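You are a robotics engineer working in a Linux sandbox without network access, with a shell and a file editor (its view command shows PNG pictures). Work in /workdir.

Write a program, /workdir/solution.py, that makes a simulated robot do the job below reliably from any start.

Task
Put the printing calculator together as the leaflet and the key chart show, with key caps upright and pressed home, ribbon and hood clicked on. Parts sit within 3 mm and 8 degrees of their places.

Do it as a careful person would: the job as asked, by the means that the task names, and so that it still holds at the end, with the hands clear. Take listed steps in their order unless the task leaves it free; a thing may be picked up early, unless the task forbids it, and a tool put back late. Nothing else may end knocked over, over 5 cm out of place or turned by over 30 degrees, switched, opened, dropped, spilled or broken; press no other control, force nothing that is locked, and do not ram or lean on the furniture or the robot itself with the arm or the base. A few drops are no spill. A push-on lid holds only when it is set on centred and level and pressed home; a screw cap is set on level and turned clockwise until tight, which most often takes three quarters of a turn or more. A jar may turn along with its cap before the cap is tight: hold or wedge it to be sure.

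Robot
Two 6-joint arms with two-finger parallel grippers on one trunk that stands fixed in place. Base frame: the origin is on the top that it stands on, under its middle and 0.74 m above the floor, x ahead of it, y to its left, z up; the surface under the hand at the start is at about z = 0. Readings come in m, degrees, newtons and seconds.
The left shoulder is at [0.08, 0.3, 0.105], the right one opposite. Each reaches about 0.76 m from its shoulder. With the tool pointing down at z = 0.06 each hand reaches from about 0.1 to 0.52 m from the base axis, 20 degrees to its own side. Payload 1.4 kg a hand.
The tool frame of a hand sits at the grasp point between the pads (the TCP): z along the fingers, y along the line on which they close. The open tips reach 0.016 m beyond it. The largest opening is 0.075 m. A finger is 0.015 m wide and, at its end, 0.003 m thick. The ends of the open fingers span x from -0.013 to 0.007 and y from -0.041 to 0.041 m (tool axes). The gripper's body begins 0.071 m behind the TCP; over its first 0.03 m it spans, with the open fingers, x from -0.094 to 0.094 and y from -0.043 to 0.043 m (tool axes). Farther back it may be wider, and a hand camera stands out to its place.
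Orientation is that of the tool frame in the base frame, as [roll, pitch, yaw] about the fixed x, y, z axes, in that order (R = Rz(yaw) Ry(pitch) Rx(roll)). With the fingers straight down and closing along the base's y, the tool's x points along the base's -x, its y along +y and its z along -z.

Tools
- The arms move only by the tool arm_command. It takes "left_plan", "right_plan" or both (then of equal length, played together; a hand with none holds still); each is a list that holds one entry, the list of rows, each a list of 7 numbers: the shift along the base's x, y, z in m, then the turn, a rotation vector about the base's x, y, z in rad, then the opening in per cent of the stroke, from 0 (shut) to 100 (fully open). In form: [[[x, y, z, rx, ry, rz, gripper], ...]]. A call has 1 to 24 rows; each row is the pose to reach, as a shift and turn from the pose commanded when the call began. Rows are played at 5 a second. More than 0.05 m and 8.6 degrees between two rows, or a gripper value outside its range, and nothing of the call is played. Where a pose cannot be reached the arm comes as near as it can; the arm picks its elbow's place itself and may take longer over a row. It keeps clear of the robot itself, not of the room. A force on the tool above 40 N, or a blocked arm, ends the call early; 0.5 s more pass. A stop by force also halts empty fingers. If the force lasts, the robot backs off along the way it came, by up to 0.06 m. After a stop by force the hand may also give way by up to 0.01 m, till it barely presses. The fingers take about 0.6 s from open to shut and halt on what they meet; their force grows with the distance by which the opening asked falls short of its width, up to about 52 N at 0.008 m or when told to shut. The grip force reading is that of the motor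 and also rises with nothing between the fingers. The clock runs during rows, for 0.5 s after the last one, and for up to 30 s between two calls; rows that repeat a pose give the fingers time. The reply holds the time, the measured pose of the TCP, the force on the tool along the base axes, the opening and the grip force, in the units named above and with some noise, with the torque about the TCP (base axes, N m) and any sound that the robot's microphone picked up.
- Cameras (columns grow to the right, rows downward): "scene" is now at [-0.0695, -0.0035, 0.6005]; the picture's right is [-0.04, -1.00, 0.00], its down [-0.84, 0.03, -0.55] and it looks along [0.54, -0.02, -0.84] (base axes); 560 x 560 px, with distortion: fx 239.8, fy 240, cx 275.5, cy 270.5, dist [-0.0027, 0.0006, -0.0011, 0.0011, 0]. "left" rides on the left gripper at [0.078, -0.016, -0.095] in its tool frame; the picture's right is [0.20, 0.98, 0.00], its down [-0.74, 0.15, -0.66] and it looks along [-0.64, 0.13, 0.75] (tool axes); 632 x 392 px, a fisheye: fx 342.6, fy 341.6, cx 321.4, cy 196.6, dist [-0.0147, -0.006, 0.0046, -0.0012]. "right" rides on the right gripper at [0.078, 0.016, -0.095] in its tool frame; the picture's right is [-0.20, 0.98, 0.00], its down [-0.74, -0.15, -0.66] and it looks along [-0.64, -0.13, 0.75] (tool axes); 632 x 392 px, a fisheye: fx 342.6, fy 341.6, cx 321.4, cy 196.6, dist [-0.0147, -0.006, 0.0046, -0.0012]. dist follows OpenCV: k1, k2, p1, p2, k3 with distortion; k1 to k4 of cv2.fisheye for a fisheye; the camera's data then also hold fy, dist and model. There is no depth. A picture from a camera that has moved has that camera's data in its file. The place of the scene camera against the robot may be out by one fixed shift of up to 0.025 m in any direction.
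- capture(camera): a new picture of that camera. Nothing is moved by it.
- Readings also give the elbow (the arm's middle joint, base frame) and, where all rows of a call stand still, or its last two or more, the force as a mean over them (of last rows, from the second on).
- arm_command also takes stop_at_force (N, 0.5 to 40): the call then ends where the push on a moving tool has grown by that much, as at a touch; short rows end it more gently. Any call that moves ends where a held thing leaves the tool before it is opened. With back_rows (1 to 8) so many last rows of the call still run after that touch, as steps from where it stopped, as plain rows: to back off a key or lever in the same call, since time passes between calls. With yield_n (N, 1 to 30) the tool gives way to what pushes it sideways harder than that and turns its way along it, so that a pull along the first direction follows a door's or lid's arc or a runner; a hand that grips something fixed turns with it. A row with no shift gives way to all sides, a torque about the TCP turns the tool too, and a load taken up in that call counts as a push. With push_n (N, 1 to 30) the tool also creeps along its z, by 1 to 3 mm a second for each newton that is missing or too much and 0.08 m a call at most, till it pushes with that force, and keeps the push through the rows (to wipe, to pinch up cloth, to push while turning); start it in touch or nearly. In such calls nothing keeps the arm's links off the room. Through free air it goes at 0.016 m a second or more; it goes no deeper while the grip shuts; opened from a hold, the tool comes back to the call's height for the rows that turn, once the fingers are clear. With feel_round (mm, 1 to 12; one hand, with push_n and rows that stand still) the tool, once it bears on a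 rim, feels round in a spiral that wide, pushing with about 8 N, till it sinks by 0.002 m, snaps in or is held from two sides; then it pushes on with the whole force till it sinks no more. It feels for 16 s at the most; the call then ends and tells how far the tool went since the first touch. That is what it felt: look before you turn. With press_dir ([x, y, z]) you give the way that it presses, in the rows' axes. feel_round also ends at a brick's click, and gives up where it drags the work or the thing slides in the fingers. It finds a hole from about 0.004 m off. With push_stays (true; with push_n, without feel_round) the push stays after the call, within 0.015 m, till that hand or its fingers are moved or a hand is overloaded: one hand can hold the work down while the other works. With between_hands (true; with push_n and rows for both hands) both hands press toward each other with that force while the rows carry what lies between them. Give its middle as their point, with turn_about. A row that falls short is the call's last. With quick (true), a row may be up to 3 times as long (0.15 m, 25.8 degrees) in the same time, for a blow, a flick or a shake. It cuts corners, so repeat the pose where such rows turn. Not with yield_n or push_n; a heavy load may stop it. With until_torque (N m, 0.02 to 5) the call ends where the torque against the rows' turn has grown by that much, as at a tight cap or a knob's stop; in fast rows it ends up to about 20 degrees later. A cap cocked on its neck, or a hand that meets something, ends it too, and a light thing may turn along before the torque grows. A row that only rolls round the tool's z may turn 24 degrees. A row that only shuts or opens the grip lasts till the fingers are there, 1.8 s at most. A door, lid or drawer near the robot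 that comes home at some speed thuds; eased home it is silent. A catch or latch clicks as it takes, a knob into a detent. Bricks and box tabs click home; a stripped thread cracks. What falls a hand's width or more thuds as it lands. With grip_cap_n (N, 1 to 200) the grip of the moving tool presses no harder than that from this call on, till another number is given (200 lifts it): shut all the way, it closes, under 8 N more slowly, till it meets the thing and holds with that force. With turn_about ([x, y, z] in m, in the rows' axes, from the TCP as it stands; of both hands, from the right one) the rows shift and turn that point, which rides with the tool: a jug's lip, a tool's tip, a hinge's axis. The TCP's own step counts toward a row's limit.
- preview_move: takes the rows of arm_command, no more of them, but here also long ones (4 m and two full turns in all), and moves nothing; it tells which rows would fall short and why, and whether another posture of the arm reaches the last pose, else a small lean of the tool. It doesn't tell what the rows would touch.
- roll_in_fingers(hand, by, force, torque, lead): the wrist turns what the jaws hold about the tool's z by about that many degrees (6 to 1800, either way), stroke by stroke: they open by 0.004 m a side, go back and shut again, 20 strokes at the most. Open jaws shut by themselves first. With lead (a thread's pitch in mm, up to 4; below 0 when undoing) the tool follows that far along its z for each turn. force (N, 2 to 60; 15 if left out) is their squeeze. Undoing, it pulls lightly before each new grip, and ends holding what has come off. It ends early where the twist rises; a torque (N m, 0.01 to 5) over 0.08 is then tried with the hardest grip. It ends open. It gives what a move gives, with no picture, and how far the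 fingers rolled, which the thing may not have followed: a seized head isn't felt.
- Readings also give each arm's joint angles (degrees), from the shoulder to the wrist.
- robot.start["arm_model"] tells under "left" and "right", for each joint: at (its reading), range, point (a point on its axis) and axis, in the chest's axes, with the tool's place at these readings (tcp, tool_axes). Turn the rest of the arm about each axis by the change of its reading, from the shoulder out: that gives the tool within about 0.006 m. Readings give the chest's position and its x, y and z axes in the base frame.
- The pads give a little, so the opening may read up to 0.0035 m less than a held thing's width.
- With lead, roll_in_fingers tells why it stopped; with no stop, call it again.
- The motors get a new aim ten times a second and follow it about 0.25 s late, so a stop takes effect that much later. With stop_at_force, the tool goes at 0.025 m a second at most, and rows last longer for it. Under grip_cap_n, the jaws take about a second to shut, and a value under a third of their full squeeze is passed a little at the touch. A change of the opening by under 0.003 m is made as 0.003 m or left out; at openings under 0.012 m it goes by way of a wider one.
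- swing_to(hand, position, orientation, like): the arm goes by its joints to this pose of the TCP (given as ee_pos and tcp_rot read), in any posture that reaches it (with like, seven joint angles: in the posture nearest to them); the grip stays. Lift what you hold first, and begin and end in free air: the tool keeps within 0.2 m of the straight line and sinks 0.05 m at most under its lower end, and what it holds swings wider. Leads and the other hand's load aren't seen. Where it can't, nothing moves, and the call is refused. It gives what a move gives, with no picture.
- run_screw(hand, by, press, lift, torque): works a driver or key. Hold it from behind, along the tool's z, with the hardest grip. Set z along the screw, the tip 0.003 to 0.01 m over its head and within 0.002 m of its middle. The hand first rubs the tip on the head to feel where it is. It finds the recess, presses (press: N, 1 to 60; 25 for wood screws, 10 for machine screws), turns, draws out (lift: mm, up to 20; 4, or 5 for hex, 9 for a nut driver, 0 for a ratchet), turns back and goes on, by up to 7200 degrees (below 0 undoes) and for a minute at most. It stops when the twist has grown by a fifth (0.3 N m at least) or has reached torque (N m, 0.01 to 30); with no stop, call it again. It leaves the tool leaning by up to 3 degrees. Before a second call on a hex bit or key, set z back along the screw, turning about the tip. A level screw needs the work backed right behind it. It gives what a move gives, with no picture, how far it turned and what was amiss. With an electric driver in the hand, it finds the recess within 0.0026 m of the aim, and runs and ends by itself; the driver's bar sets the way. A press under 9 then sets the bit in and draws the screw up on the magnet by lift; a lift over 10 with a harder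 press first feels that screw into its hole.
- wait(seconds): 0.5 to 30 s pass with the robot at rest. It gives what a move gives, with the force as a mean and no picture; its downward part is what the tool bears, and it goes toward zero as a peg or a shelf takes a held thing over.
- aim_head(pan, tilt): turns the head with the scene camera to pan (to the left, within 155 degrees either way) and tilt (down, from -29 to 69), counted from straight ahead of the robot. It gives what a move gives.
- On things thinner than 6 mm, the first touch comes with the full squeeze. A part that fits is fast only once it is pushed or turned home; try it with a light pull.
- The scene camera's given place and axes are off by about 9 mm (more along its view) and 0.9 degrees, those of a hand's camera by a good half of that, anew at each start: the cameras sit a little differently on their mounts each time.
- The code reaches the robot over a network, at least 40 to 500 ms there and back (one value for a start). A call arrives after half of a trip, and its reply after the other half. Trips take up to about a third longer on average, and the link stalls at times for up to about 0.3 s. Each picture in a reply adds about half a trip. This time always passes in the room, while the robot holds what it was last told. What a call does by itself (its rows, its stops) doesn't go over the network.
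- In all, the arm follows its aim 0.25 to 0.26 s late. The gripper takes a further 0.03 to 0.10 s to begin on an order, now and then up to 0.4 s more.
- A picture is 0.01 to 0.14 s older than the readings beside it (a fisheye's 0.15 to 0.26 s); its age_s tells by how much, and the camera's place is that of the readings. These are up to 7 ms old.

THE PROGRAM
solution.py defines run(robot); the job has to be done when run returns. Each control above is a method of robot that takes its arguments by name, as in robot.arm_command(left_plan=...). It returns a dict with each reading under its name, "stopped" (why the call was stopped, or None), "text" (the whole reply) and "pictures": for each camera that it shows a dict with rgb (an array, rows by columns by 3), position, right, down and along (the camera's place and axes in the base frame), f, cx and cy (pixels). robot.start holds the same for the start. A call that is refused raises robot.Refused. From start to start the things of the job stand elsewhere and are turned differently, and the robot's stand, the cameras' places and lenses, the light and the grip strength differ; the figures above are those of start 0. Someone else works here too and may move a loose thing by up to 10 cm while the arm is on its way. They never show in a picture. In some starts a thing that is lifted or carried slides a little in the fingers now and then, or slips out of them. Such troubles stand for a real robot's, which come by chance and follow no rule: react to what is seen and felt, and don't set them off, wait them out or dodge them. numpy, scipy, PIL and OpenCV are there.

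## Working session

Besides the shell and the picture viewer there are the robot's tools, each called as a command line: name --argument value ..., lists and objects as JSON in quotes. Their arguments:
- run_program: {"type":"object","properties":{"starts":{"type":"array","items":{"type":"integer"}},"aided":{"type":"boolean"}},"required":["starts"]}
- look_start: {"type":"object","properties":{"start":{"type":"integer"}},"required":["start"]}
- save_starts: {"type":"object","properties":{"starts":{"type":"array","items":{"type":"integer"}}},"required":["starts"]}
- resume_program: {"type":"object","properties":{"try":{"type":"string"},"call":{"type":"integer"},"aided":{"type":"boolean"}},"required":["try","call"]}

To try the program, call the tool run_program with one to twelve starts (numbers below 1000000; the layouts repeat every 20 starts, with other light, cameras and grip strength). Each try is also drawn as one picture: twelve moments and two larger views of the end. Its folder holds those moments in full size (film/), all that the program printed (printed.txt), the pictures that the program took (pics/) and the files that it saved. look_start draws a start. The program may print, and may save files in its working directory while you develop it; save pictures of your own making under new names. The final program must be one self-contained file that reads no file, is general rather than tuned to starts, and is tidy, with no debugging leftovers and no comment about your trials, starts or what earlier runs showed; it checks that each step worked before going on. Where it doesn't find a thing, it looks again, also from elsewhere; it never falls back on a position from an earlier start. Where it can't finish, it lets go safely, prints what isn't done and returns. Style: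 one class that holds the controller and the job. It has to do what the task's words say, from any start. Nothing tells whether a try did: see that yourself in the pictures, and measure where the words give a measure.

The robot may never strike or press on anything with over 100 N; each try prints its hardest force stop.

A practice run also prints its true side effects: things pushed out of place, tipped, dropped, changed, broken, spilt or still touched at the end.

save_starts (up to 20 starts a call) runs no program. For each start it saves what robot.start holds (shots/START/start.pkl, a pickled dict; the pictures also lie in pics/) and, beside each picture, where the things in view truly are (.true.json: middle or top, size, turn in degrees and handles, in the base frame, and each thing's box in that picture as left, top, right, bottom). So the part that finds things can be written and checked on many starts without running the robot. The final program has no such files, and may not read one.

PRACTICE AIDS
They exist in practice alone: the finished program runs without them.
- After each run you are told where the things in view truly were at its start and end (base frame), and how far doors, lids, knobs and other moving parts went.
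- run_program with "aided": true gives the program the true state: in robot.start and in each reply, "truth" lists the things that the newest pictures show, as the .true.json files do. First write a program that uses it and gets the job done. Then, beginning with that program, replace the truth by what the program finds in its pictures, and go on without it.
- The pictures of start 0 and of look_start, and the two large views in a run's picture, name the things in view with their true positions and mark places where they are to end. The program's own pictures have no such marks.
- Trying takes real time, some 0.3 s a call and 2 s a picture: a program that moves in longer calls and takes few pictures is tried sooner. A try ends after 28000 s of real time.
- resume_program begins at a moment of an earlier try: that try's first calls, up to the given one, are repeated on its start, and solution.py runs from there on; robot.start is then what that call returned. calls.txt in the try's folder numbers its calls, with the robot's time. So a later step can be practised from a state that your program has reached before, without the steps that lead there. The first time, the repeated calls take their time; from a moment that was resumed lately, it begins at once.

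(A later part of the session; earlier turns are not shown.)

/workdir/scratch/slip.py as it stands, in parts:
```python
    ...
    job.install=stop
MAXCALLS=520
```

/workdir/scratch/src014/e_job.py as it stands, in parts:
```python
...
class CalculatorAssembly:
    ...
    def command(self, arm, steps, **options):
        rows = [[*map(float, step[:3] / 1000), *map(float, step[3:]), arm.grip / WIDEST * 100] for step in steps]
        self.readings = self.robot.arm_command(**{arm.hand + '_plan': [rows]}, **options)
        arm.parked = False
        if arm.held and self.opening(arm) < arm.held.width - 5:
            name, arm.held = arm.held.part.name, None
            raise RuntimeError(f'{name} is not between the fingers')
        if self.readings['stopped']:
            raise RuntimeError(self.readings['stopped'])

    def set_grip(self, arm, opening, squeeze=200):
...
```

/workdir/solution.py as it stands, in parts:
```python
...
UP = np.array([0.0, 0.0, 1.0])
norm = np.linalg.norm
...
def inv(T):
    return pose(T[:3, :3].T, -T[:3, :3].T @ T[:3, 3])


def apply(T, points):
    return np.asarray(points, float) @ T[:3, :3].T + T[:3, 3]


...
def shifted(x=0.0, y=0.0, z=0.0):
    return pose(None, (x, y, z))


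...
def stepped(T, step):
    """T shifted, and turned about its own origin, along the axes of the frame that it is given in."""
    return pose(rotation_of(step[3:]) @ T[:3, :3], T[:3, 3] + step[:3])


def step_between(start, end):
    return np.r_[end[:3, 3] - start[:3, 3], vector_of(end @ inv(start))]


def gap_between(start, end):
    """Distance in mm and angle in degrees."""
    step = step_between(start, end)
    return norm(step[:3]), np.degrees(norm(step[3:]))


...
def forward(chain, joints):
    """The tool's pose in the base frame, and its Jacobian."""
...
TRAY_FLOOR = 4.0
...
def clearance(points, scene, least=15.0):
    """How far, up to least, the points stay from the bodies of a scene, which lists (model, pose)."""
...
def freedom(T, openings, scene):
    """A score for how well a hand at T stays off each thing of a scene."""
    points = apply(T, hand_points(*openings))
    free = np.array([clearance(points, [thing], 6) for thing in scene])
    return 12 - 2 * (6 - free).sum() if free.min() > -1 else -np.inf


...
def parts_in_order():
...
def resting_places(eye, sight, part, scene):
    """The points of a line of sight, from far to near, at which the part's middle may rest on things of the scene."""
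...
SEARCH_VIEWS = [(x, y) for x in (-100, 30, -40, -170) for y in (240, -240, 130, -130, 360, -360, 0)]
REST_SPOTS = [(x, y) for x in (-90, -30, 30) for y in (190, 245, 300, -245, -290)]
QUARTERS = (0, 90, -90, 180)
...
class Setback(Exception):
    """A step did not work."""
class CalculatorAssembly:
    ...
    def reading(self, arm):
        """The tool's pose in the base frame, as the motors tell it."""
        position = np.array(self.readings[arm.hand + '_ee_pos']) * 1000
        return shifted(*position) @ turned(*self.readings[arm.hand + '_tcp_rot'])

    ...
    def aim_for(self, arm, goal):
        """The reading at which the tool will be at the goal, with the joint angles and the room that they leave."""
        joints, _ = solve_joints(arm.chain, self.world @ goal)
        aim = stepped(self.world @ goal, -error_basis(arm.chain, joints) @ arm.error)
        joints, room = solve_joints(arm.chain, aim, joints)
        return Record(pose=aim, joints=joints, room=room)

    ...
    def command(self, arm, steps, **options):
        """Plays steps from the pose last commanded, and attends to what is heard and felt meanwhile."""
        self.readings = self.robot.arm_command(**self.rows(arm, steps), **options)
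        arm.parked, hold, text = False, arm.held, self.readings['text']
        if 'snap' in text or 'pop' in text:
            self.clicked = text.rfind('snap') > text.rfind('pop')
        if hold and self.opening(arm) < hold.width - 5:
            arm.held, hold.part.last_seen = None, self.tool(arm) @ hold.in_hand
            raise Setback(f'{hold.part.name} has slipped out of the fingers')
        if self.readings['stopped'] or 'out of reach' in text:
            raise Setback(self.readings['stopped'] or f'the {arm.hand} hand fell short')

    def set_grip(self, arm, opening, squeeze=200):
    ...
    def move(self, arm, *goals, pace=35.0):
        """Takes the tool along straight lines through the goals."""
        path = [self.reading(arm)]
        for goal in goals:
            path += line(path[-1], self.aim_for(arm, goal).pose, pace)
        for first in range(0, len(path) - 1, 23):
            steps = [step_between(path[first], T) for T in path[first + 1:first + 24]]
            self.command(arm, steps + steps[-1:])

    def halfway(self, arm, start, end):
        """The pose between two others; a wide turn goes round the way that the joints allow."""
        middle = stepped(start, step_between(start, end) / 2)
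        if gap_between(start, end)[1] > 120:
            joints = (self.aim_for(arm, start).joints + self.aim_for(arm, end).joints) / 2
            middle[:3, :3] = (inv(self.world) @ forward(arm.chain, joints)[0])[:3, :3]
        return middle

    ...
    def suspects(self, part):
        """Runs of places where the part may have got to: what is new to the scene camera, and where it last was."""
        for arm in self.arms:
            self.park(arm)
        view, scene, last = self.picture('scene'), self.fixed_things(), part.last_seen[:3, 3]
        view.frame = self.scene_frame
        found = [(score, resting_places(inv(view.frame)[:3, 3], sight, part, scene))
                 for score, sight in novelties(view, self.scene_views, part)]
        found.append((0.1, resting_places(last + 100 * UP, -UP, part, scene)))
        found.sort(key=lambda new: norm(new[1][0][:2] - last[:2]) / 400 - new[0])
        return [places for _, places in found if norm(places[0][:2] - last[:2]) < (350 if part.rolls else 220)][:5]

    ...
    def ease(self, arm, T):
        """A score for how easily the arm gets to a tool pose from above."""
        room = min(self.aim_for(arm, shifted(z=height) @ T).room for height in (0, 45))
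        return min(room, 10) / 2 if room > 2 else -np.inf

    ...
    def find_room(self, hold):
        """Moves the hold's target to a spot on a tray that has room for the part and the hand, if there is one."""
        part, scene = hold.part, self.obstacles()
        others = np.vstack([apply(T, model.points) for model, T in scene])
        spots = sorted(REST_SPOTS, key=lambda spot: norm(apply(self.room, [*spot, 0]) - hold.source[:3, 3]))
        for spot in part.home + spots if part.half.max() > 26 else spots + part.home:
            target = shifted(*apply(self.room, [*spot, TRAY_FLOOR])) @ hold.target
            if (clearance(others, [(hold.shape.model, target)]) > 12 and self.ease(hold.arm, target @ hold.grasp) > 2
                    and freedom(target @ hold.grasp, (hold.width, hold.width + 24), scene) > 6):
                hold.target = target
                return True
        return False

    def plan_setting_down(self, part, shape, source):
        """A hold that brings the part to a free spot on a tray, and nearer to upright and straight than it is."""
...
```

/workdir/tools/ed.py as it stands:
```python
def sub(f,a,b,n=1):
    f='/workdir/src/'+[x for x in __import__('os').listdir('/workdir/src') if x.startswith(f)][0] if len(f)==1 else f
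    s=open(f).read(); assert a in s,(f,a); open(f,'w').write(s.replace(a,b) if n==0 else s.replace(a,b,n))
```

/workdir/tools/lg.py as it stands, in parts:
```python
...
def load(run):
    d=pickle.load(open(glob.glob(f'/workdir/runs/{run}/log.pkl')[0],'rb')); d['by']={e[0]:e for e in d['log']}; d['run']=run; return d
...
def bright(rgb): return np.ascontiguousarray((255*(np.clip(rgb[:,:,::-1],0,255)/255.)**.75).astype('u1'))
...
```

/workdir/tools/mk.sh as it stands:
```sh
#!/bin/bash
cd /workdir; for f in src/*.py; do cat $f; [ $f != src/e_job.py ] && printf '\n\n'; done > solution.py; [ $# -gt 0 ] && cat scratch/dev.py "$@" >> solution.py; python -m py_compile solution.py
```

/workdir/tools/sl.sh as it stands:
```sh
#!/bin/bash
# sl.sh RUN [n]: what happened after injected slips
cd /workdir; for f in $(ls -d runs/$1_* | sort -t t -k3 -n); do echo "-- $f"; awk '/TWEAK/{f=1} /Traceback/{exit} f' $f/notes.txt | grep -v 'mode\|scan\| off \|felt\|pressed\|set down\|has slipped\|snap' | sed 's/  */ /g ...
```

run_program --starts '[1,4,5,9]' --aided true

```text
start 1: the program ran to its end; ended at 671 s after 307 calls; force stops 0; side effects: none; picture: runs/027_start1/film.png
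truly, at the start (base frame, m): paper roll middle [0.34, -0.235, 0.028], turned -90.0 degrees; zero key cap middle [0.242, 0.18, 0.011], turned -98.0 degrees; one key cap middle [0.36, 0.18, 0.011], turned -91.0 degrees; two key cap middle [0.255, -0.22, 0.011], turned 6.0 degrees; three key cap middle [0.42, 0.12, 0.011], turned -94.0 degrees; four key cap middle [0.3, 0.18, 0.011], turned -177.0 degrees; five key cap middle [0.42, 0.24, 0.011], turned -97.0 degrees; six key cap middle [0.255, -0.34, 0.011], turned -90.0 degrees; seven key cap middle [0.36, 0.12, 0.011], turned 7.0 degrees; eight key cap middle [0.255, -0.28, 0.011], turned -93.0 degrees; nine key cap middle [0.36, 0.24, 0.011], turned -176.0 degrees; total key cap middle [0.3, 0.12, 0.011], turned -96.0 degrees; plus key cap middle [0.42, 0.18, 0.011], turned -89.0 degrees; minus key cap middle [0.3, 0.24, 0.011], turned 8.0 degrees; ribbon cassette middle [0.34, -0.335, 0.012], turned -90.0 degrees; printer hood middle [0.423, -0.28, 0.016], turned -90.0 degrees
truly, at the end (base frame, m): paper roll middle [0.457, -0.049, 0.078], turned -90.0 degrees; zero key cap middle [0.242, 0.18, 0.011], turned -98.0 degrees; one key cap middle [0.36, 0.18, 0.011], turned -91.0 degrees; two key cap middle [0.255, -0.22, 0.011], turned 6.0 degrees; three key cap middle [0.42, 0.12, 0.011], turned -94.0 degrees; four key cap middle [0.3, 0.18, 0.011], turned -177.0 degrees; five key cap middle [0.42, 0.24, 0.011], turned -97.0 degrees; six key cap middle [0.255, -0.34, 0.011], turned -90.0 degrees; seven key cap middle [0.338, 0.002, 0.058], turned -90.0 degrees; eight key cap middle [0.338, -0.029, 0.058], turned -90.0 degrees; nine key cap middle [0.352, -0.015, 0.058], turned -70.0 degrees; total key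 cap middle [0.3, 0.12, 0.011], turned -96.0 degrees; plus key cap middle [0.42, 0.18, 0.011], turned -89.0 degrees; minus key cap middle [0.3, 0.24, 0.011], turned 8.0 degrees; printer hood middle [0.389, -0.05, 0.062], turned -90.0 degrees; hood tray middle [0.34, -0.28, 0.006], turned -90.0 degrees
setback: 7 has slipped out of the fingers
setback: the left hand fell short
setback: 9 is not to be found within reach
FAILED KeyboardInterrupt()
calls 307 pictures 81 cpu 221 clock 670.7

start 4: the program ran to its end; ended at 455 s after 199 calls; force stops 0; side effects: none; picture: runs/027_start4/film.png
truly, at the start (base frame, m): paper roll middle [0.34, -0.185, 0.028], turned -90.0 degrees; zero key cap middle [0.235, 0.236, 0.011], turned -95.0 degrees; one key cap middle [0.352, 0.241, 0.011], turned -88.0 degrees; two key cap middle [0.255, -0.17, 0.011], turned 6.0 degrees; three key cap middle [0.415, 0.184, 0.011], turned -91.0 degrees; four key cap middle [0.293, 0.238, 0.011], turned -174.0 degrees; five key cap middle [0.409, 0.304, 0.011], turned -94.0 degrees; six key cap middle [0.255, -0.29, 0.011], turned -90.0 degrees; seven key cap middle [0.355, 0.181, 0.011], turned 10.0 degrees; eight key cap middle [0.255, -0.23, 0.011], turned -93.0 degrees; nine key cap middle [0.35, 0.301, 0.011], turned -173.0 degrees; total key cap middle [0.295, 0.178, 0.011], turned -93.0 degrees; plus key cap middle [0.412, 0.244, 0.011], turned -86.0 degrees; minus key cap middle [0.29, 0.298, 0.011], turned 11.0 degrees; ribbon cassette middle [0.34, -0.285, 0.012], turned -90.0 degrees; printer hood middle [0.423, -0.23, 0.016], turned -90.0 degrees
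truly, at the end (base frame, m): paper roll middle [0.457, 0.001, 0.078], turned -90.0 degrees; zero key cap middle [0.235, 0.236, 0.011], turned -95.0 degrees; one key cap middle [0.352, 0.241, 0.011], turned -88.0 degrees; two key cap middle [0.255, -0.17, 0.011], turned 6.0 degrees; three key cap middle [0.415, 0.184, 0.011], turned -91.0 degrees; four key cap middle [0.293, 0.238, 0.011], turned -174.0 degrees; five key cap middle [0.409, 0.304, 0.011], turned -94.0 degrees; six key cap middle [0.255, -0.29, 0.011], turned -90.0 degrees; seven key cap middle [0.353, 0.179, 0.013], turned -4.0 degrees; eight key cap middle [0.255, -0.23, 0.011], turned -93.0 degrees; nine key cap middle [0.35, 0.301, 0.011], turned -173.0 degrees; total key cap middle [0.295, 0.178, 0.011], turned -93.0 degrees; plus key cap middle [0.412, 0.244, 0.011], turned -86.0 degrees; minus key cap middle [0.29, 0.298, 0.011], turned 11.0 degrees; printer hood middle [0.389, 0.0, 0.062], turned -90.0 degrees; hood tray middle [0.34, -0.23, 0.006], turned -90.0 degrees
setback: 7 has slipped out of the fingers
setback: 7 is not to be found within reach
FAILED KeyboardInterrupt()
calls 199 pictures 57 cpu 158 clock 450.2

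start 5: the program ran to its end; ended at 1095 s after 520 calls; force stops 0; side effects: none; picture: runs/027_start5/film.png
truly, at the start (base frame, m): paper roll middle [0.34, -0.185, 0.028], turned -90.0 degrees; zero key cap middle [0.238, 0.243, 0.011], turned -99.0 degrees; one key cap middle [0.356, 0.241, 0.011], turned -92.0 degrees; two key cap middle [0.255, -0.17, 0.011], turned 6.0 degrees; three key cap middle [0.416, 0.181, 0.011], turned -95.0 degrees; four key cap middle [0.296, 0.242, 0.011], turned -178.0 degrees; five key cap middle [0.417, 0.301, 0.011], turned -98.0 degrees; six key cap middle [0.255, -0.29, 0.011], turned -90.0 degrees; seven key cap middle [0.356, 0.181, 0.011], turned 6.0 degrees; eight key cap middle [0.255, -0.23, 0.011], turned -93.0 degrees; nine key cap middle [0.357, 0.301, 0.011], turned -177.0 degrees; total key cap middle [0.296, 0.182, 0.011], turned -97.0 degrees; plus key cap middle [0.416, 0.241, 0.011], turned -90.0 degrees; minus key cap middle [0.297, 0.302, 0.011], turned 7.0 degrees; ribbon cassette middle [0.34, -0.285, 0.012], turned -90.0 degrees; printer hood middle [0.423, -0.23, 0.016], turned -90.0 degrees
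truly, at the end (base frame, m): paper roll middle [0.457, 0.0, 0.078], turned -90.0 degrees; zero key cap middle [0.239, 0.243, 0.011], turned -99.0 degrees; one key cap middle [0.357, 0.241, 0.011], turned -92.0 degrees; two key cap middle [0.255, -0.17, 0.011], turned 6.0 degrees; three key cap middle [0.416, 0.181, 0.011], turned -95.0 degrees; four key cap middle [0.297, 0.242, 0.011], turned -178.0 degrees; five key cap middle [0.417, 0.301, 0.011], turned -98.0 degrees; six key cap middle [0.255, -0.29, 0.011], turned -90.0 degrees; seven key cap middle [0.338, 0.052, 0.058], turned -90.0 degrees; eight key cap middle [0.338, 0.021, 0.058], turned -90.0 degrees; nine key cap middle [0.338, -0.01, 0.058], turned -89.0 degrees; total key cap middle [0.296, 0.182, 0.011], turned -97.0 degrees; plus key cap middle [0.417, 0.241, 0.011], turned -90.0 degrees; minus key cap middle [0.321, -0.283, 0.013], turned 95.0 degrees; printer hood middle [0.389, 0.0, 0.062], turned -90.0 degrees; hood tray middle [0.34, -0.23, 0.006], turned -90.0 degrees
setback: the left hand fell short
setback: the left hand fell short
setback: the left hand fell short
setback: the left hand fell short
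setback: - does not lie between the fingers
setback: the left hand fell short
setback: the left hand fell short
setback: the left hand fell short
setback: the left hand fell short
FAILED KeyboardInterrupt()
calls 521 pictures 116 cpu 336 clock 1095.4

start 9: the program ran to its end; ended at 781 s after 367 calls; force stops 0; side effects: none; picture: runs/027_start9/film.png
truly, at the start (base frame, m): paper roll middle [0.34, -0.085, 0.028], turned -90.0 degrees; zero key cap middle [0.227, 0.347, 0.011], turned -98.0 degrees; one key cap middle [0.345, 0.347, 0.011], turned -91.0 degrees; two key cap middle [0.255, -0.07, 0.011], turned 6.0 degrees; three key cap middle [0.405, 0.288, 0.011], turned -94.0 degrees; four key cap middle [0.285, 0.347, 0.011], turned -177.0 degrees; five key cap middle [0.405, 0.408, 0.011], turned -97.0 degrees; six key cap middle [0.255, -0.19, 0.011], turned -90.0 degrees; seven key cap middle [0.345, 0.287, 0.011], turned 7.0 degrees; eight key cap middle [0.255, -0.13, 0.011], turned -93.0 degrees; nine key cap middle [0.345, 0.407, 0.011], turned -176.0 degrees; total key cap middle [0.285, 0.287, 0.011], turned -96.0 degrees; plus key cap middle [0.405, 0.348, 0.011], turned -89.0 degrees; minus key cap middle [0.285, 0.407, 0.011], turned 8.0 degrees; ribbon cassette middle [0.34, -0.185, 0.012], turned -90.0 degrees; printer hood middle [0.423, -0.13, 0.016], turned -90.0 degrees
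truly, at the end (base frame, m): paper roll middle [0.457, 0.1, 0.078], turned -90.0 degrees; zero key cap middle [0.227, 0.347, 0.011], turned -98.0 degrees; one key cap middle [0.345, 0.347, 0.011], turned -91.0 degrees; two key cap middle [0.255, -0.07, 0.011], turned 6.0 degrees; three key cap middle [0.405, 0.287, 0.011], turned -94.0 degrees; four key cap middle [0.285, 0.347, 0.011], turned -177.0 degrees; five key cap middle [0.405, 0.407, 0.011], turned -97.0 degrees; six key cap middle [0.255, -0.19, 0.011], turned -90.0 degrees; seven key cap middle [0.338, 0.152, 0.058], turned -90.0 degrees; eight key cap middle [0.338, 0.121, 0.058], turned -90.0 degrees; nine key cap middle [0.338, 0.09, 0.058], turned -89.0 degrees; total key cap middle [0.285, 0.287, 0.011], turned -96.0 degrees; plus key cap middle [0.405, 0.347, 0.011], turned -89.0 degrees; minus key cap middle [0.338, 0.05, 0.058], turned -91.0 degrees; printer hood middle [0.389, 0.1, 0.062], turned -90.0 degrees; printing calculator middle [0.35, 0.1, 0.045], turned -90.0 degrees
setback: 7 has slipped out of the fingers
setback: 9 has slipped out of the fingers
FAILED KeyboardInterrupt()
calls 367 pictures 96 cpu 212 clock 780.7
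```

```bash
cd /workdir; tools/sl.sh 027 34 | cut -c1-170; grep -h -A1 '# arm_command' runs/027_start[15]/notes.txt | grep -v snap | grep '#' | cut -c1-330 | head -8
```

```text
-- runs/027_start1
107 TWEAK slip 7 carry 0.7
111 suspects [([-54, 105, 7], [-61, 104, 17], 2), ([-10, 61, 58], [-10, 61, 76], 3)]
117 tumbled 0.84 1.16 1 [-61.41 105.38 7.71] [-34.74 -88.53 109.42]
120 == move 7 r-0/12 -2 [-61.41 105.38 7.71] [-34.74 -88.53 109.42] tool 75/11 -> 90/-36 at [-30. -245. 14.24] left 17
127 picked q 0.56 0.56 [0.11 -0.8 -0.1 ] 16.0
134 suspects [([-22, -241, 8], [-28, -237, 17], 2), ([-30, -245, 8], [-30, -245, 18], 2)]
140 tumbled 0.81 1.22 1 [-29.95 -237.74 9.96] [0.49 -0.84 -90.32]
142 == plan 7 r-0/20 38 [-29.84 -237.75 9.73] [0. 0. 90.02]
149 picked q 0.68 0.94 [0.8 -1.28 0.06] 16.0
162 sits 7 True
164 == plan 8 r-0/10 38 [-95.44 -230.45 9.86] [0. 0. -2.53]
174 picked q 0.86 0.87 [-2.02 -3.08 -0.3 ] 16.3
185 sits 8 True
188 == plan 9 l-0/20 37 [10.71 291.35 10.28] [0. 0. -86.33]
196 picked q 0.86 0.86 [-0.53 -1.27 0.05] 16.0
197 TWEAK slip 9 carry 0.84
202 # arm_command None ['left hand out of reach, approached as far as the arm can: row 3 (row 3: joint 4 at its end (1 is at the shoulder); short by 0
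204 suspects [([6, 35, 62], [-10, 36, 81], 3), ([-12, -10, 66], [-12, -10, 76], 2)]
212 tumbled 0.96 1.17 0 [2.69 36.38 56.26] [-11.8 79.02 7.39]
212 == move 9 None [2.69 36.38 56.26] [-11.8 79.02 7.39] None
218 tumbled 0.93 1.18 0 [-12.3 20.9 57.72] [2.44 -1.48 -91.03]
307 !! approach 9 is not to be found within reach
-- runs/027_start4
109 TWEAK slip 7 carry 0.21
113 suspects [([0, 138, 8], [0, 138, 18], 2)]
119 tumbled 0.41 0.55 0 [-1.29 139.25 21.34] [-76.73 87.31 -162.05]
156 == plan 7 r-0/20 38 [-94.33 -170.89 10.88] [0. 0. 95.22]
199 !! approach 7 is not to be found within reach
-- runs/027_start5
107 TWEAK slip 7 carry 0.87
112 # arm_command None ['left hand out of reach, approached as far as the arm can: row 3 (row 3: joint 4 at its end (1 is at the shoulder); short by 0
114 suspects [([20, 213, 8], [13, 209, 17], 2), ([-12, 52, 66], [-12, 52, 76], 2)]
120 tumbled 0.78 1.17 1 [12.06 205.39 9.46] [-179.85 -0.11 174.13]
122 == move 7 l-0/36 -30 [12.06 205.39 9.46] [-179.85 -0.11 174.13] tool -6/36 -> 90/-24 at [4.17 183.3 14.34] left 49
129 picked q 0.53 0.53 [0.22 -2.48 -0.17] 16.3
136 suspects [([25, 194, 8], [17, 190, 17], 2), ([4, 183, 8], [4, 183, 18], 2)]
142 tumbled 0.86 1.09 0 [6.47 186.1 11.48] [-68.63 -86.71 159.79]
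144 == move 7 l180/-12 2 [6.47 186.1 11.48] [-68.63 -86.71 159.79] tool -89/-11 -> -90/36 at [-30. -245. 14.24] left 17
151 picked q 0.71 0.71 [-1.5 -1.96 -0.18] 16.6
160 suspects [([-22, -246, 8], [-29, -242, 17], 2), ([-30, -245, 8], [-30, -245, 18], 2)]
166 tumbled 0.27 0.54 1 [-7.93 -252.6 10.67] [150.65 -89.92 -152.82]
172 tumbled 0.02 0.27 1 [-15.03 -252.76 10.84] [-133.33 -89.99 -146.81]
177 == plan 7 r90/20 35 [18.71 -267.51 10.38] [0. 0. -174.83]
184 picked q 0.86 0.92 [-0.61 -1.9 0.33] 16.3
198 sits 7 True
200 == plan 8 r-0/20 37 [-94.8 -233.59 10.68] [0. 0. -2.75]
208 picked q 0.74 0.90 [-0.74 -3.31 0.01] 16.3
219 sits 8 True
222 == plan 9 l-0/10 38 [5.12 305.72 10.74] [0. 0. -86.38]
230 picked q 0.91 0.89 [-1.28 -3.08 0.19] 16.3
233 TWEAK slip 9 creep 0.97
239 sits 9 True
246 !! tips True
247 sits 9 True
249 == plan - l-0/20 38 [-57.2 305.09 10.3 ] [0. 0. 97.25]
257 picked q 0.65 0.84 [1.07 -2.76 -0.26] 16.3
258 TWEAK slip - carry 0.99
264 sits - False
271 sits - False
271 sits - False
273 suspects [([-38, -42, 55], [-49, -41, 70], 3), ([-12, -50, 66], [-12, -50, 76], 2)]
279 tumbled 0.96 1.26 0 [-30.25 -40.75 48.24] [150.08 12.23 106.71]
282 == move - l-90/36 -37 [-30.25 -40.75 48.24] [150.08 12.23 106.71] tool -163/6 -> 90/-36 at [-30. 300. 13.84] left 45
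-- runs/027_start9
120 TWEAK slip 7 carry 0.67
124 suspects [([9, 120, 8], [2, 117, 17], 2), ([-10, 60, 60], [-10, 60, 76], 3)]
130 tumbled 0.79 1.20 1 [4.28 118.92 6.33] [-179.89 -0.17 96.09]
132 == move 7 l-0/36 -31 [4.28 118.92 6.33] [-179.89 -0.17 96.09] tool -84/36 -> 90/-24 at [-30. 190. 14.34] left 49
141 picked q 0.65 0.65 [-2.34 -3.6 0.19] 15.9
149 suspects [([-18, 200, 8], [-24, 195, 17], 2), ([-30, 190, 8], [-30, 190, 18], 2), ([-181, 301, 8], [-185, 294, 17], 2)]
155 tumbled 0.81 1.15 1 [-28.83 192.04 13.89] [43.73 89.73 -45.24]
157 == move 7 l-0/-12 14 [-28.83 192.04 13.89] [43.73 89.73 -45.24] tool -89/-12 -> -0/36 at [-30. -245. 14.24] left 8
164 picked q 0.76 0.76 [-0.65 -0.19 0.02] 16.0
172 suspects [([-29, -251, 7], [-37, -248, 18], 3), ([-30, -245, 8], [-30, -245, 18], 2)]
178 tumbled 0.87 1.28 1 [-33.67 -249.19 10.65] [0.13 -0.29 -90.36]
180 == plan 7 r90/30 33 [-33.39 -249.48 10.88] [0. 0. -0.19]
189 picked q 0.64 0.84 [-1.41 -3. 0.45] 16.3
200 sits 7 True
202 == plan 8 r-0/30 36 [-95.58 -231.87 10.66] [0. 0. -3.73]
212 picked q 0.62 0.87 [0.45 -3.65 -0.21] 16.1
225 sits 8 True
228 == plan 9 l-0/10 38 [-4.28 310.74 11.08] [0. 0. -85.58]
236 picked q 0.93 0.91 [-0.02 -2.14 0.28] 16.0
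237 TWEAK slip 9 carry 0.75
241 suspects [([-150, 108, 7], [-155, 104, 17], 2), ([-11, 12, 72], [-11, 12, 82], 2)]
247 tumbled 0.92 1.28 1 [-154.81 104.91 8.78] [-5.29 89.14 -64.45]
249 == move 9 l-0/-12 9 [-154.81 104.91 8.78] [-5.29 89.14 -64.45] tool -59/-11 -> -0/36 at [-30. 300. 14.24] left 8
256 picked q 0.84 0.84 [-1.99 -1.51 0.23] 16.0
263 suspects [([-28, 305, 7], [-35, 298, 17], 3), ([-30, 300, 8], [-30, 300, 18], 2), ([-181, 307, 8], [-185, 301, 17], 2)]
269 tumbled 0.92 1.32 1 [-34.36 299.2 10.67] [0.39 -0.21 -89.13]
271 == plan 9 l-0/20 37 [-33.24 300. 10.26] [0. 0. 0.26]
278 picked q 0.78 0.91 [-0.33 -3.14 0.39] 16.0
289 sits 9 True
291 == plan - l-0/10 39 [-65.57 308.49 10.78] [0. 0. 99.47]
301 picked q 0.88 0.97 [0.16 -3.67 -0.4 ] 16.1
302 TWEAK slip - carry 0.9
308 sits - False
314 sits - False
202    # arm_command None ['left hand out of reach, approached as far as the arm can: row 3 (row 3: joint 4 at its end (1 is at the shoulder); short by 0.009 m and 0.0 degrees)']
112    # arm_command None ['left hand out of reach, approached as far as the arm can: row 3 (row 3: joint 4 at its end (1 is at the shoulder); short by 0.008 m and 0.0 degrees)']
297    # arm_command None ['left hand out of reach, approached as far as the arm can: row 3 (row 3: joint 6 at its end (1 is at the shoulder); short by 0.024 m and 7.0 degrees)']
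327    # arm_command None ['left hand out of reach, approached as far as the arm can: row 1 (row 1: joint 6 at its end (1 is at the shoulder); short by 0.022 m and 6.0 degrees)']
355    # arm_command None ['left hand out of reach, approached as far as the arm can: row 3 (row 3: joint 6 at its end (1 is at the shoulder); short by 0.016 m and 5.0 degrees)']
404    # arm_command None ['left hand out of reach, approached as far as the arm can: row 3 (row 3: joint 6 at its end (1 is at the shoulder); short by 0.023 m and 7.0 degrees)']
431    # arm_command None ['left hand out of reach, approached as far as the arm can: row 4 (row 4: joint 6 at its end (1 is at the shoulder); short by 0.022 m and 7.0 degrees)']
459    # arm_command None ['left hand out of reach, approached as far as the arm can: row 3 (row 3: joint 6 at its end (1 is at the shoulder); short by 0.011 m and 3.0 degrees)']
```

```bash
cd /workdir && awk '$1>=279' runs/027_start5/notes.txt | grep -v 'scan\| off \|mode' | sed 's/  */ /g' | cut -c1-200 | head -40; echo; awk '$1>=109 && $1<200' runs/027_start4/notes.txt | sed 's/  */ /g'| cut -c1-160 | head -30; cat tools/sv.py; cat scratch/q6.py
```

```text
279 tumbled 0.96 1.26 0 [-30.25 -40.75 48.24] [150.08 12.23 106.71]
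282 == move - l-90/36 spare 24 merit -37 [-30.25 -40.75 48.24] [150.08 12.23 106.71] tool -163/6 -> 90/-36 at [-30. 300. 13.84] left 45
296 picked q 0.82 0.82 [-2.14 -4.46 -0.33] 16.3
297 # arm_command None ['left hand out of reach, approached as far as the arm can: row 3 (row 3: joint 6 at its end (1 is at the shoulder); short by 0.024 m and 7.0 degrees)']
297 !! set_down the left hand fell short
302 set down [-32.49 -40.98 48.22]
305 suspects [([-32.0, -45.0, 52.0], [-45.0, -44.0, 70.0], 3), ([-32.0, -41.0, 52.0], [-32.0, -41.0, 70.0], 3)]
311 tumbled 0.99 1.27 0 [-29.83 -41.33 49.06] [139.85 14.81 105.11]
314 == move - l-90/48 spare 24 merit -37 [-29.83 -41.33 49.06] [139.85 14.81 105.11] tool -165/8 -> 90/-36 at [-30. 300. 12.91] left 42
326 picked q 0.92 0.92 [-1.74 -3.13 -0.03] 16.3
327 # arm_command None ['left hand out of reach, approached as far as the arm can: row 1 (row 1: joint 6 at its end (1 is at the shoulder); short by 0.022 m and 6.0 degrees)']
327 !! set_down the left hand fell short
332 set down [-31.58 -41.9 49.72]
335 suspects [([-38.0, -42.0, 55.0], [-49.0, -41.0, 70.0], 3), ([-32.0, -42.0, 52.0], [-32.0, -42.0, 68.0], 3)]
341 tumbled 0.97 1.27 0 [-30.3 -40.8 48.67] [148.43 9.92 103.91]
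344 == move - l-90/24 spare 24 merit -41 [-30.3 -40.8 48.67] [148.43 9.92 103.91] tool -166/-8 -> 90/-36 at [-30. 300. 14.34] left 49
354 picked q 0.82 0.82 [-2.58 -3.9 -0. ] 16.3
355 # arm_command None ['left hand out of reach, approached as far as the arm can: row 3 (row 3: joint 6 at its end (1 is at the shoulder); short by 0.016 m and 5.0 degrees)']
355 !! set_down the left hand fell short
360 set down [-32.61 -42.1 47.67]
363 suspects [([-32.0, -45.0, 52.0], [-45.0, -44.0, 70.0], 3), ([-33.0, -42.0, 52.0], [-33.0, -42.0, 70.0], 3)]
369 tumbled 0.99 1.29 0 [-29.92 -41.38 48.38] [149.8 14.18 110.6 ]
372 == move - l-90/48 spare 24 merit -39 [-29.92 -41.38 48.38] [149.8 14.18 110.6 ] tool -159/18 -> 90/-36 at [-30. 300. 12.91] left 42
379 !! pick_up - does not lie between the fingers
382 suspects [([-32.0, -45.0, 52.0], [-45.0, -44.0, 70.0], 3), ([-30.0, -41.0, 52.0], [-30.0, -41.0, 68.0], 3)]
388 tumbled 1.00 1.30 0 [-29.89 -41.21 48.43] [148.87 13.5 110.52]
391 == move - l-90/36 spare 24 merit -39 [-29.89 -41.21 48.43] [148.87 13.5 110.52] tool -159/5 -> 90/-36 at [-30. 300. 13.84] left 45
403 picked q 0.84 0.84 [-0.98 -3.84 0.25] 16.3
404 # arm_command None ['left hand out of reach, approached as far as the arm can: row 3 (row 3: joint 6 at its end (1 is at the shoulder); short by 0.023 m and 7.0 degrees)']
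404 !! set_down the left hand fell short
409 set down [-32.2 -41.97 48.86]
412 suspects [([-40.0, -45.0, 59.0], [-49.0, -44.0, 70.0], 3), ([-32.0, -42.0, 52.0], [-32.0, -42.0, 70.0], 3)]
418 tumbled 0.98 1.27 0 [-29.85 -42.39 48.93] [149.82 15.89 111.29]
421 == move - l-90/24 spare 24 merit -42 [-29.85 -42.39 48.93] [149.82 15.89 111.29] tool -159/-6 -> 90/-36 at [-30. 300. 14.34] left 49
430 picked q 0.89 0.89 [-2.44 -2.11 0.09] 16.3
431 # arm_command None ['left hand out of reach, approached as far as the arm can: row 4 (row 4: joint 6 at its end (1 is at the shoulder); short by 0.022 m and 7.0 degrees)']
431 !! set_down the left hand fell short
436 set down [-32.68 -44.02 47.52]
439 suspects [([-32.0, -45.0, 52.0], [-45.0, -44.0, 70.0], 3), ([-33.0, -44.0, 52.0], [-33.0, -44.0, 70.0], 3)]
445 tumbled 1.00 1.29 0 [-29.59 -42.17 48.31] [148.36 15.17 111.66]

109 TWEAK slip 7 carry 0.21
111 !! set_on 7 has slipped out of the fingers
113 suspects [([0.0, 138.0, 8.0], [0.0, 138.0, 18.0], 2)]
119 tumbled 0.41 0.55 0 [ -1.29 139.25 21.34] [ -76.73 87.31 -162.05]
122 scan +:0.94 3:0.90 1:0.89 9:0.90 -:0.88 5:0.86
125 scan T:0.92 0:0.90 4:0.90 -:0.90 3:0.88 1:0.87 +:0.88 9:0.80 5:0.72
128 scan 0:0.91 T:0.91 4:0.90 +:0.91 1:0.87 -:0.85 9:0.81 8:0.73
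131 scan 1:0.94 +:0.95 9:0.90 5:0.90 3:0.89
134 scan -:0.94 1:0.93 4:0.90 9:0.91 T:0.86 3:0.88 5:0.87 T:0.57
137 scan +:0.90 3:0.87
140 scan 4:0.93 0:0.91 T:0.90 -:0.88 9:0.87 3:0.83 T:0.56
143 scan T:0.89 1:0.91 4:0.88 3:0.81 9:0.84 +:0.82 8:0.74 8:0.56
146 scan 0:0.91 4:0.89 1:0.88 -:0.84 2:0.87 6:0.74
149 scan 4:0.91 8:0.89 2:0.85 T:0.85 0:0.84 -:0.86 1:0.76 +:0.76 4:0.71
153 scan 8:0.92 2:0.88 4:0.91 T:0.84 0:0.83 1:0.80 -:0.78 T:0.59
156 == plan 7 r-0/20 spare 24 merit 38 [ -94.33 -170.89 10.88] [ 0. 0. 95.22]
158 scan 2:0.91
163 scan +:0.91 T:0.89 4:0.85 1:0.85 9:0.82 5:0.84 3:0.85 -:0.76
166 scan 4:0.88 0:0.86 -:0.86 T:0.89 1:0.88 +:0.90 5:0.85 9:0.75 7:0.77
171 scan 6:0.82 8:0.70
176 scan 8:0.92 2:0.89 6:0.80
179 scan 2:0.89 8:0.75 6:0.58
182 scan 
185 scan 6:0.75
188 scan 6:0.92 2:0.65
192 scan 
195 scan 
198 scan 2:0.60
199 !! approach 7 is not to be found within reach
199 Traceback (most recent call last):
"""sv.py [-z] run n,n,n [run n,n ...]: hand views with the fitted models drawn in"""
import sys; sys.path.insert(0,'/workdir/tools')
from lg import *
C=calculator_model(); P={p.name:p for p in parts_in_order()}
def draw(d,m,zoom=0,marks=True):
    v=restore(d,m); k=3 if zoom else 1
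    im=cv2.resize(bright(raw(d,m['n'])['rgb']),None,fx=k,fy=k,interpolation=cv2.INTER_CUBIC)
    def dots(model,T,col,hid):
        for q in visible_edges(v,model,T,hid).pixels: cv2.circle(im,tuple(int(x) for x in (q+.5)*k),1 if zoom else 0,col,-1)
    hid=list(v.hiding)
    if marks:
        if m['by']!='scan' and 'located' in m: dots(P[m['name']].model,m['located'].pose,(0,255,0),hid); hid.append((P[m['name']].model,m['located'].pose))
        if 'found' in m: dots(C,m['found'].pose,(255,255,0),hid+[(P[n].model,v.frame@P[n].seat) for n in m['fitted']])
        for s in m.get('fresh',[]): dots(P[s.shape].model,v.frame@s.pose,(0,255,0) if s.best>.65 else (0,0,255),hid)
    if zoom:
        c=(project(v,m['located'].pose[:3,3] if m['by']!='scan' and 'located' in m else apply(m['eye'],[0,0,12]))*k).astype(int); im=im[max(0,c[1]-160):c[1]+160,max(0,c[0]-210):c[0]+210]
    return label(np.ascontiguousarray(im[::-1,::-1]),f"{d['run']} {m['n']} {m['by']}")
if __name__=='__main__':
    a=sys.argv[1:]; zoom=a[0]=='-z'; a=a[zoom:]; ims=[]
    for r,ns in zip(a[::2],a[1::2]):
        d=load(r); ns=[int(x) for x in ns.split(',')]
        ims+=[draw(d,m,zoom) for m in d['views'] if m['n'] in ns]
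    mont(ims,3 if zoom else 2,'/workdir/scratch/o.png')
import sys; sys.path.insert(0,'/workdir/tools')
from lg import *
for r in runs(sys.argv[1]+'*'):
    d=load(r); t0={x['name'].split()[0]:x for x in d['start']['truth']}; o=np.array(t0['ribbon']['centre'][:2])*1000+[10,285]
    key=sys.argv[2]; last=None; out=[]
    for n,name,k,rep in d['log']:
        t=[x for x in rep.get('truth',[]) if x['name'].startswith(key) and 'tray' not in x['name']]
        if t and name=='capture':
            c=np.array(t[0]['centre'])*1000-[*o,0]; s=(tuple(c.round()),t[0]['yaw'],t[0].get('tilt'),t[0]['foot_top_z'])
            if s!=last: out.append(f'{n}:{c.round()} yaw {t[0]["yaw"]} tilt {t[0].get("tilt")} {t[0]["foot_top_z"]}')
            last=s
    print(r); [print('   ',x) for x in out[:8]]; load.cache_clear()
```

```bash
cd /workdir && python scratch/q6.py 027_start4 seven; python - <<'E'
import sys; sys.path.insert(0,'/workdir/tools')
from lg import *
d=load('027_start4')
print([ (m['n'],m['by']) for m in d['views'] if 100<m['n']<125])
sc=[e for e in d['log'] if e[1]=='capture' and e[2]['camera']=='scene']
print([e[0] for e in sc])
ims=[cv2.resize(bright(list(e[3]['pictures'].values())[0]['rgb'])[200:330,120:280],None,fx=4,fy=4,interpolation=cv2.INTER_CUBIC) for e in sc[:1]+sc[-2:]]
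cv2.imwrite('scratch/o.png',np.hstack(ims))
E
```

```text
027_start4
    4:[  5. 181.  11.] yaw 10.0 tilt 0 [0.004, 0.017]
    113:[  3. 179.  13.] yaw -4.0 tilt 90 [0.004, 0.021]
[(102, 'look_near'), (106, 'straddle'), (116, 'look_near'), (119, 'look_near'), (122, 'look_near')]
[4, 34, 59, 80, 103, 113]
```

View /workdir/scratch/o.png

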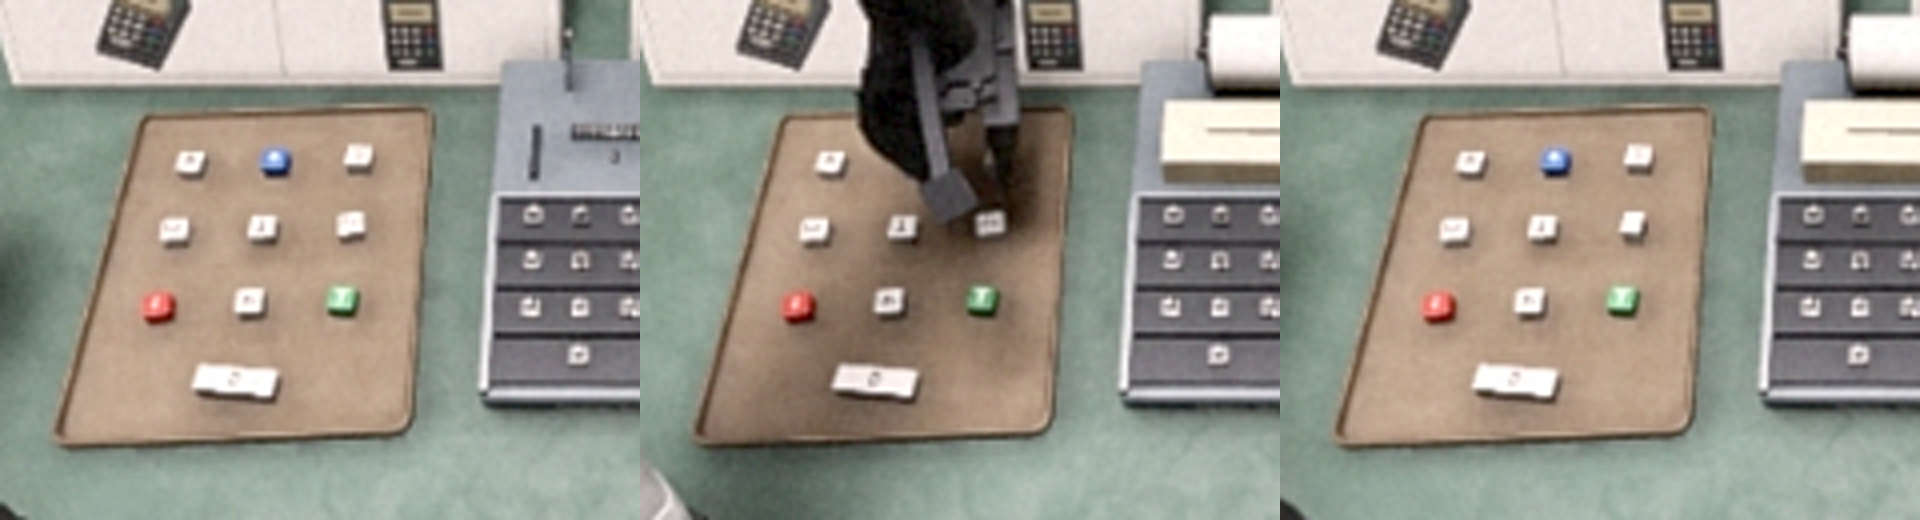

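```bash
cd /workdir && python - <<'E'
import sys; sys.path.insert(0,'tools')
from ed import sub
sub('e',"""        middle = stepped(start, step_between(start, end) / 2)
        if gap_between(start, end)[1] > 120:
            joints = (self.aim_for(arm, start).joints + self.aim_for(arm, end).joints) / 2
            middle[:3, :3] = (inv(self.world) @ forward(arm.chain, joints)[0])[:3, :3]
""","""        middle = stepped(start, step_between(start, end) / 2)
        first, last = self.aim_for(arm, start).joints, self.aim_for(arm, end).joints
        if gap_between(start, end)[1] > 120 or np.degrees(abs(last - first)[-1]) > 120:
            middle[:3, :3] = (inv(self.world) @ forward(arm.chain, (first + last) / 2)[0])[:3, :3]
""")
sub('e',"""        if self.readings['stopped'] or 'out of reach' in text:
            raise Setback(self.readings['stopped'] or f'the {arm.hand} hand fell short')
""","""        if self.readings['stopped']:
            raise Setback(self.readings['stopped'])
""")
sub('e',"""            self.command(arm, steps + steps[-1:])

""","""            self.command(arm, steps + steps[-1:])
            distance, angle = gap_between(self.reading(arm), stepped(path[first], steps[-1]))
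            if 'out of reach' in self.readings['text'] and (distance > 10 or angle > 4):
                raise Setback(f'the {arm.hand} hand fell short')

""")
sub('e',"REST_SPOTS = [(x, y) for x in (-90, -30, 30) for y in (190, 245, 300, -245, -290)]","REST_SPOTS = [(x, side * y) for x in (-90, -60, -30, 0, 30) for y in (195, 225, 255, 285) for side in (1, -1)]")
sub('e',"""        spots = sorted(REST_SPOTS, key=lambda spot: norm(apply(self.room, [*spot, 0]) - hold.source[:3, 3]))
        for spot in part.home + spots if part.half.max() > 26 else spots + part.home:
            target = shifted(*apply(self.room, [*spot, TRAY_FLOOR])) @ hold.target
            if (clearance(others, [(hold.shape.model, target)]) > 12 and self.ease(hold.arm, target @ hold.grasp) > 2
                    and freedom(target @ hold.grasp, (hold.width, hold.width + 24), scene) > 6):
                hold.target = target
                return True
        return False
""","""        spots = sorted(REST_SPOTS, key=lambda spot: norm(apply(self.room, [*spot, 0]) - hold.source[:3, 3]))
        spots = part.home + spots if part.half.max() > 26 else spots
        targets = (shifted(*apply(self.room, [*spot, TRAY_FLOOR])) @ hold.target for spot in spots)
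        for target in islice((T for T in targets if clearance(others, [(hold.shape.model, T)], 25) > 20), 12):
            T = target @ hold.grasp
            if self.ease(hold.arm, T) > 2 and freedom(T, (hold.width, hold.width + 24), scene) > 6:
                hold.target = target
                return True
        return False
""")
sub('e',"""        found.append((0.1, resting_places(last + 100 * UP, -UP, part, scene)))
""","""        for place in [last] + [apply(self.room, [*spot, 0]) for spot in part.home]:
            if all(norm(places[:, :2] - place[:2], axis=1).min() > 6 for _, places in found):
                found.append((0.1, resting_places(place + 100 * UP, -UP, part, scene)))
""")
sub('e','what is new to the scene camera, and where it last was."""','what is new to the scene camera, and where it has been."""')
E
python - <<'E'
import sys; sys.path.insert(0,'/workdir'); sys.path.insert(0,'/workdir/tools')
from solution import *
P={p.name:p for p in parts_in_order()}
# clearance of the big parts at their first places
pos=dict(ribbon=(-10,-285),hood=(73,-230),roll=(-10,-185))
for n in pos:
    o=np.vstack([apply(shifted(*pos[m],4+P[m].half[2]),P[m].model.points) for m in pos if m!=n])
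    print(n,clearance(o,[(P[n].model,shifted(*pos[n],4+P[n].half[2]))],50))
E
awk 'length>120{print FILENAME": "FNR}' src/*.py
```

```text
ribbon 32.2
hood 33.2
roll 32.19999999999999
```

```bash
cd /workdir && sed -i "1s/.*/SLIPS=['7','8','9','-']; STOP='4'; SALT=2; WHERE=['carry','carry','carry','creep']/; s/MAXCALLS=520/MAXCALLS=600/" scratch/slip.py && tools/mk.sh scratch/e7.py scratch/slip.py
```

```text
(no output)
```

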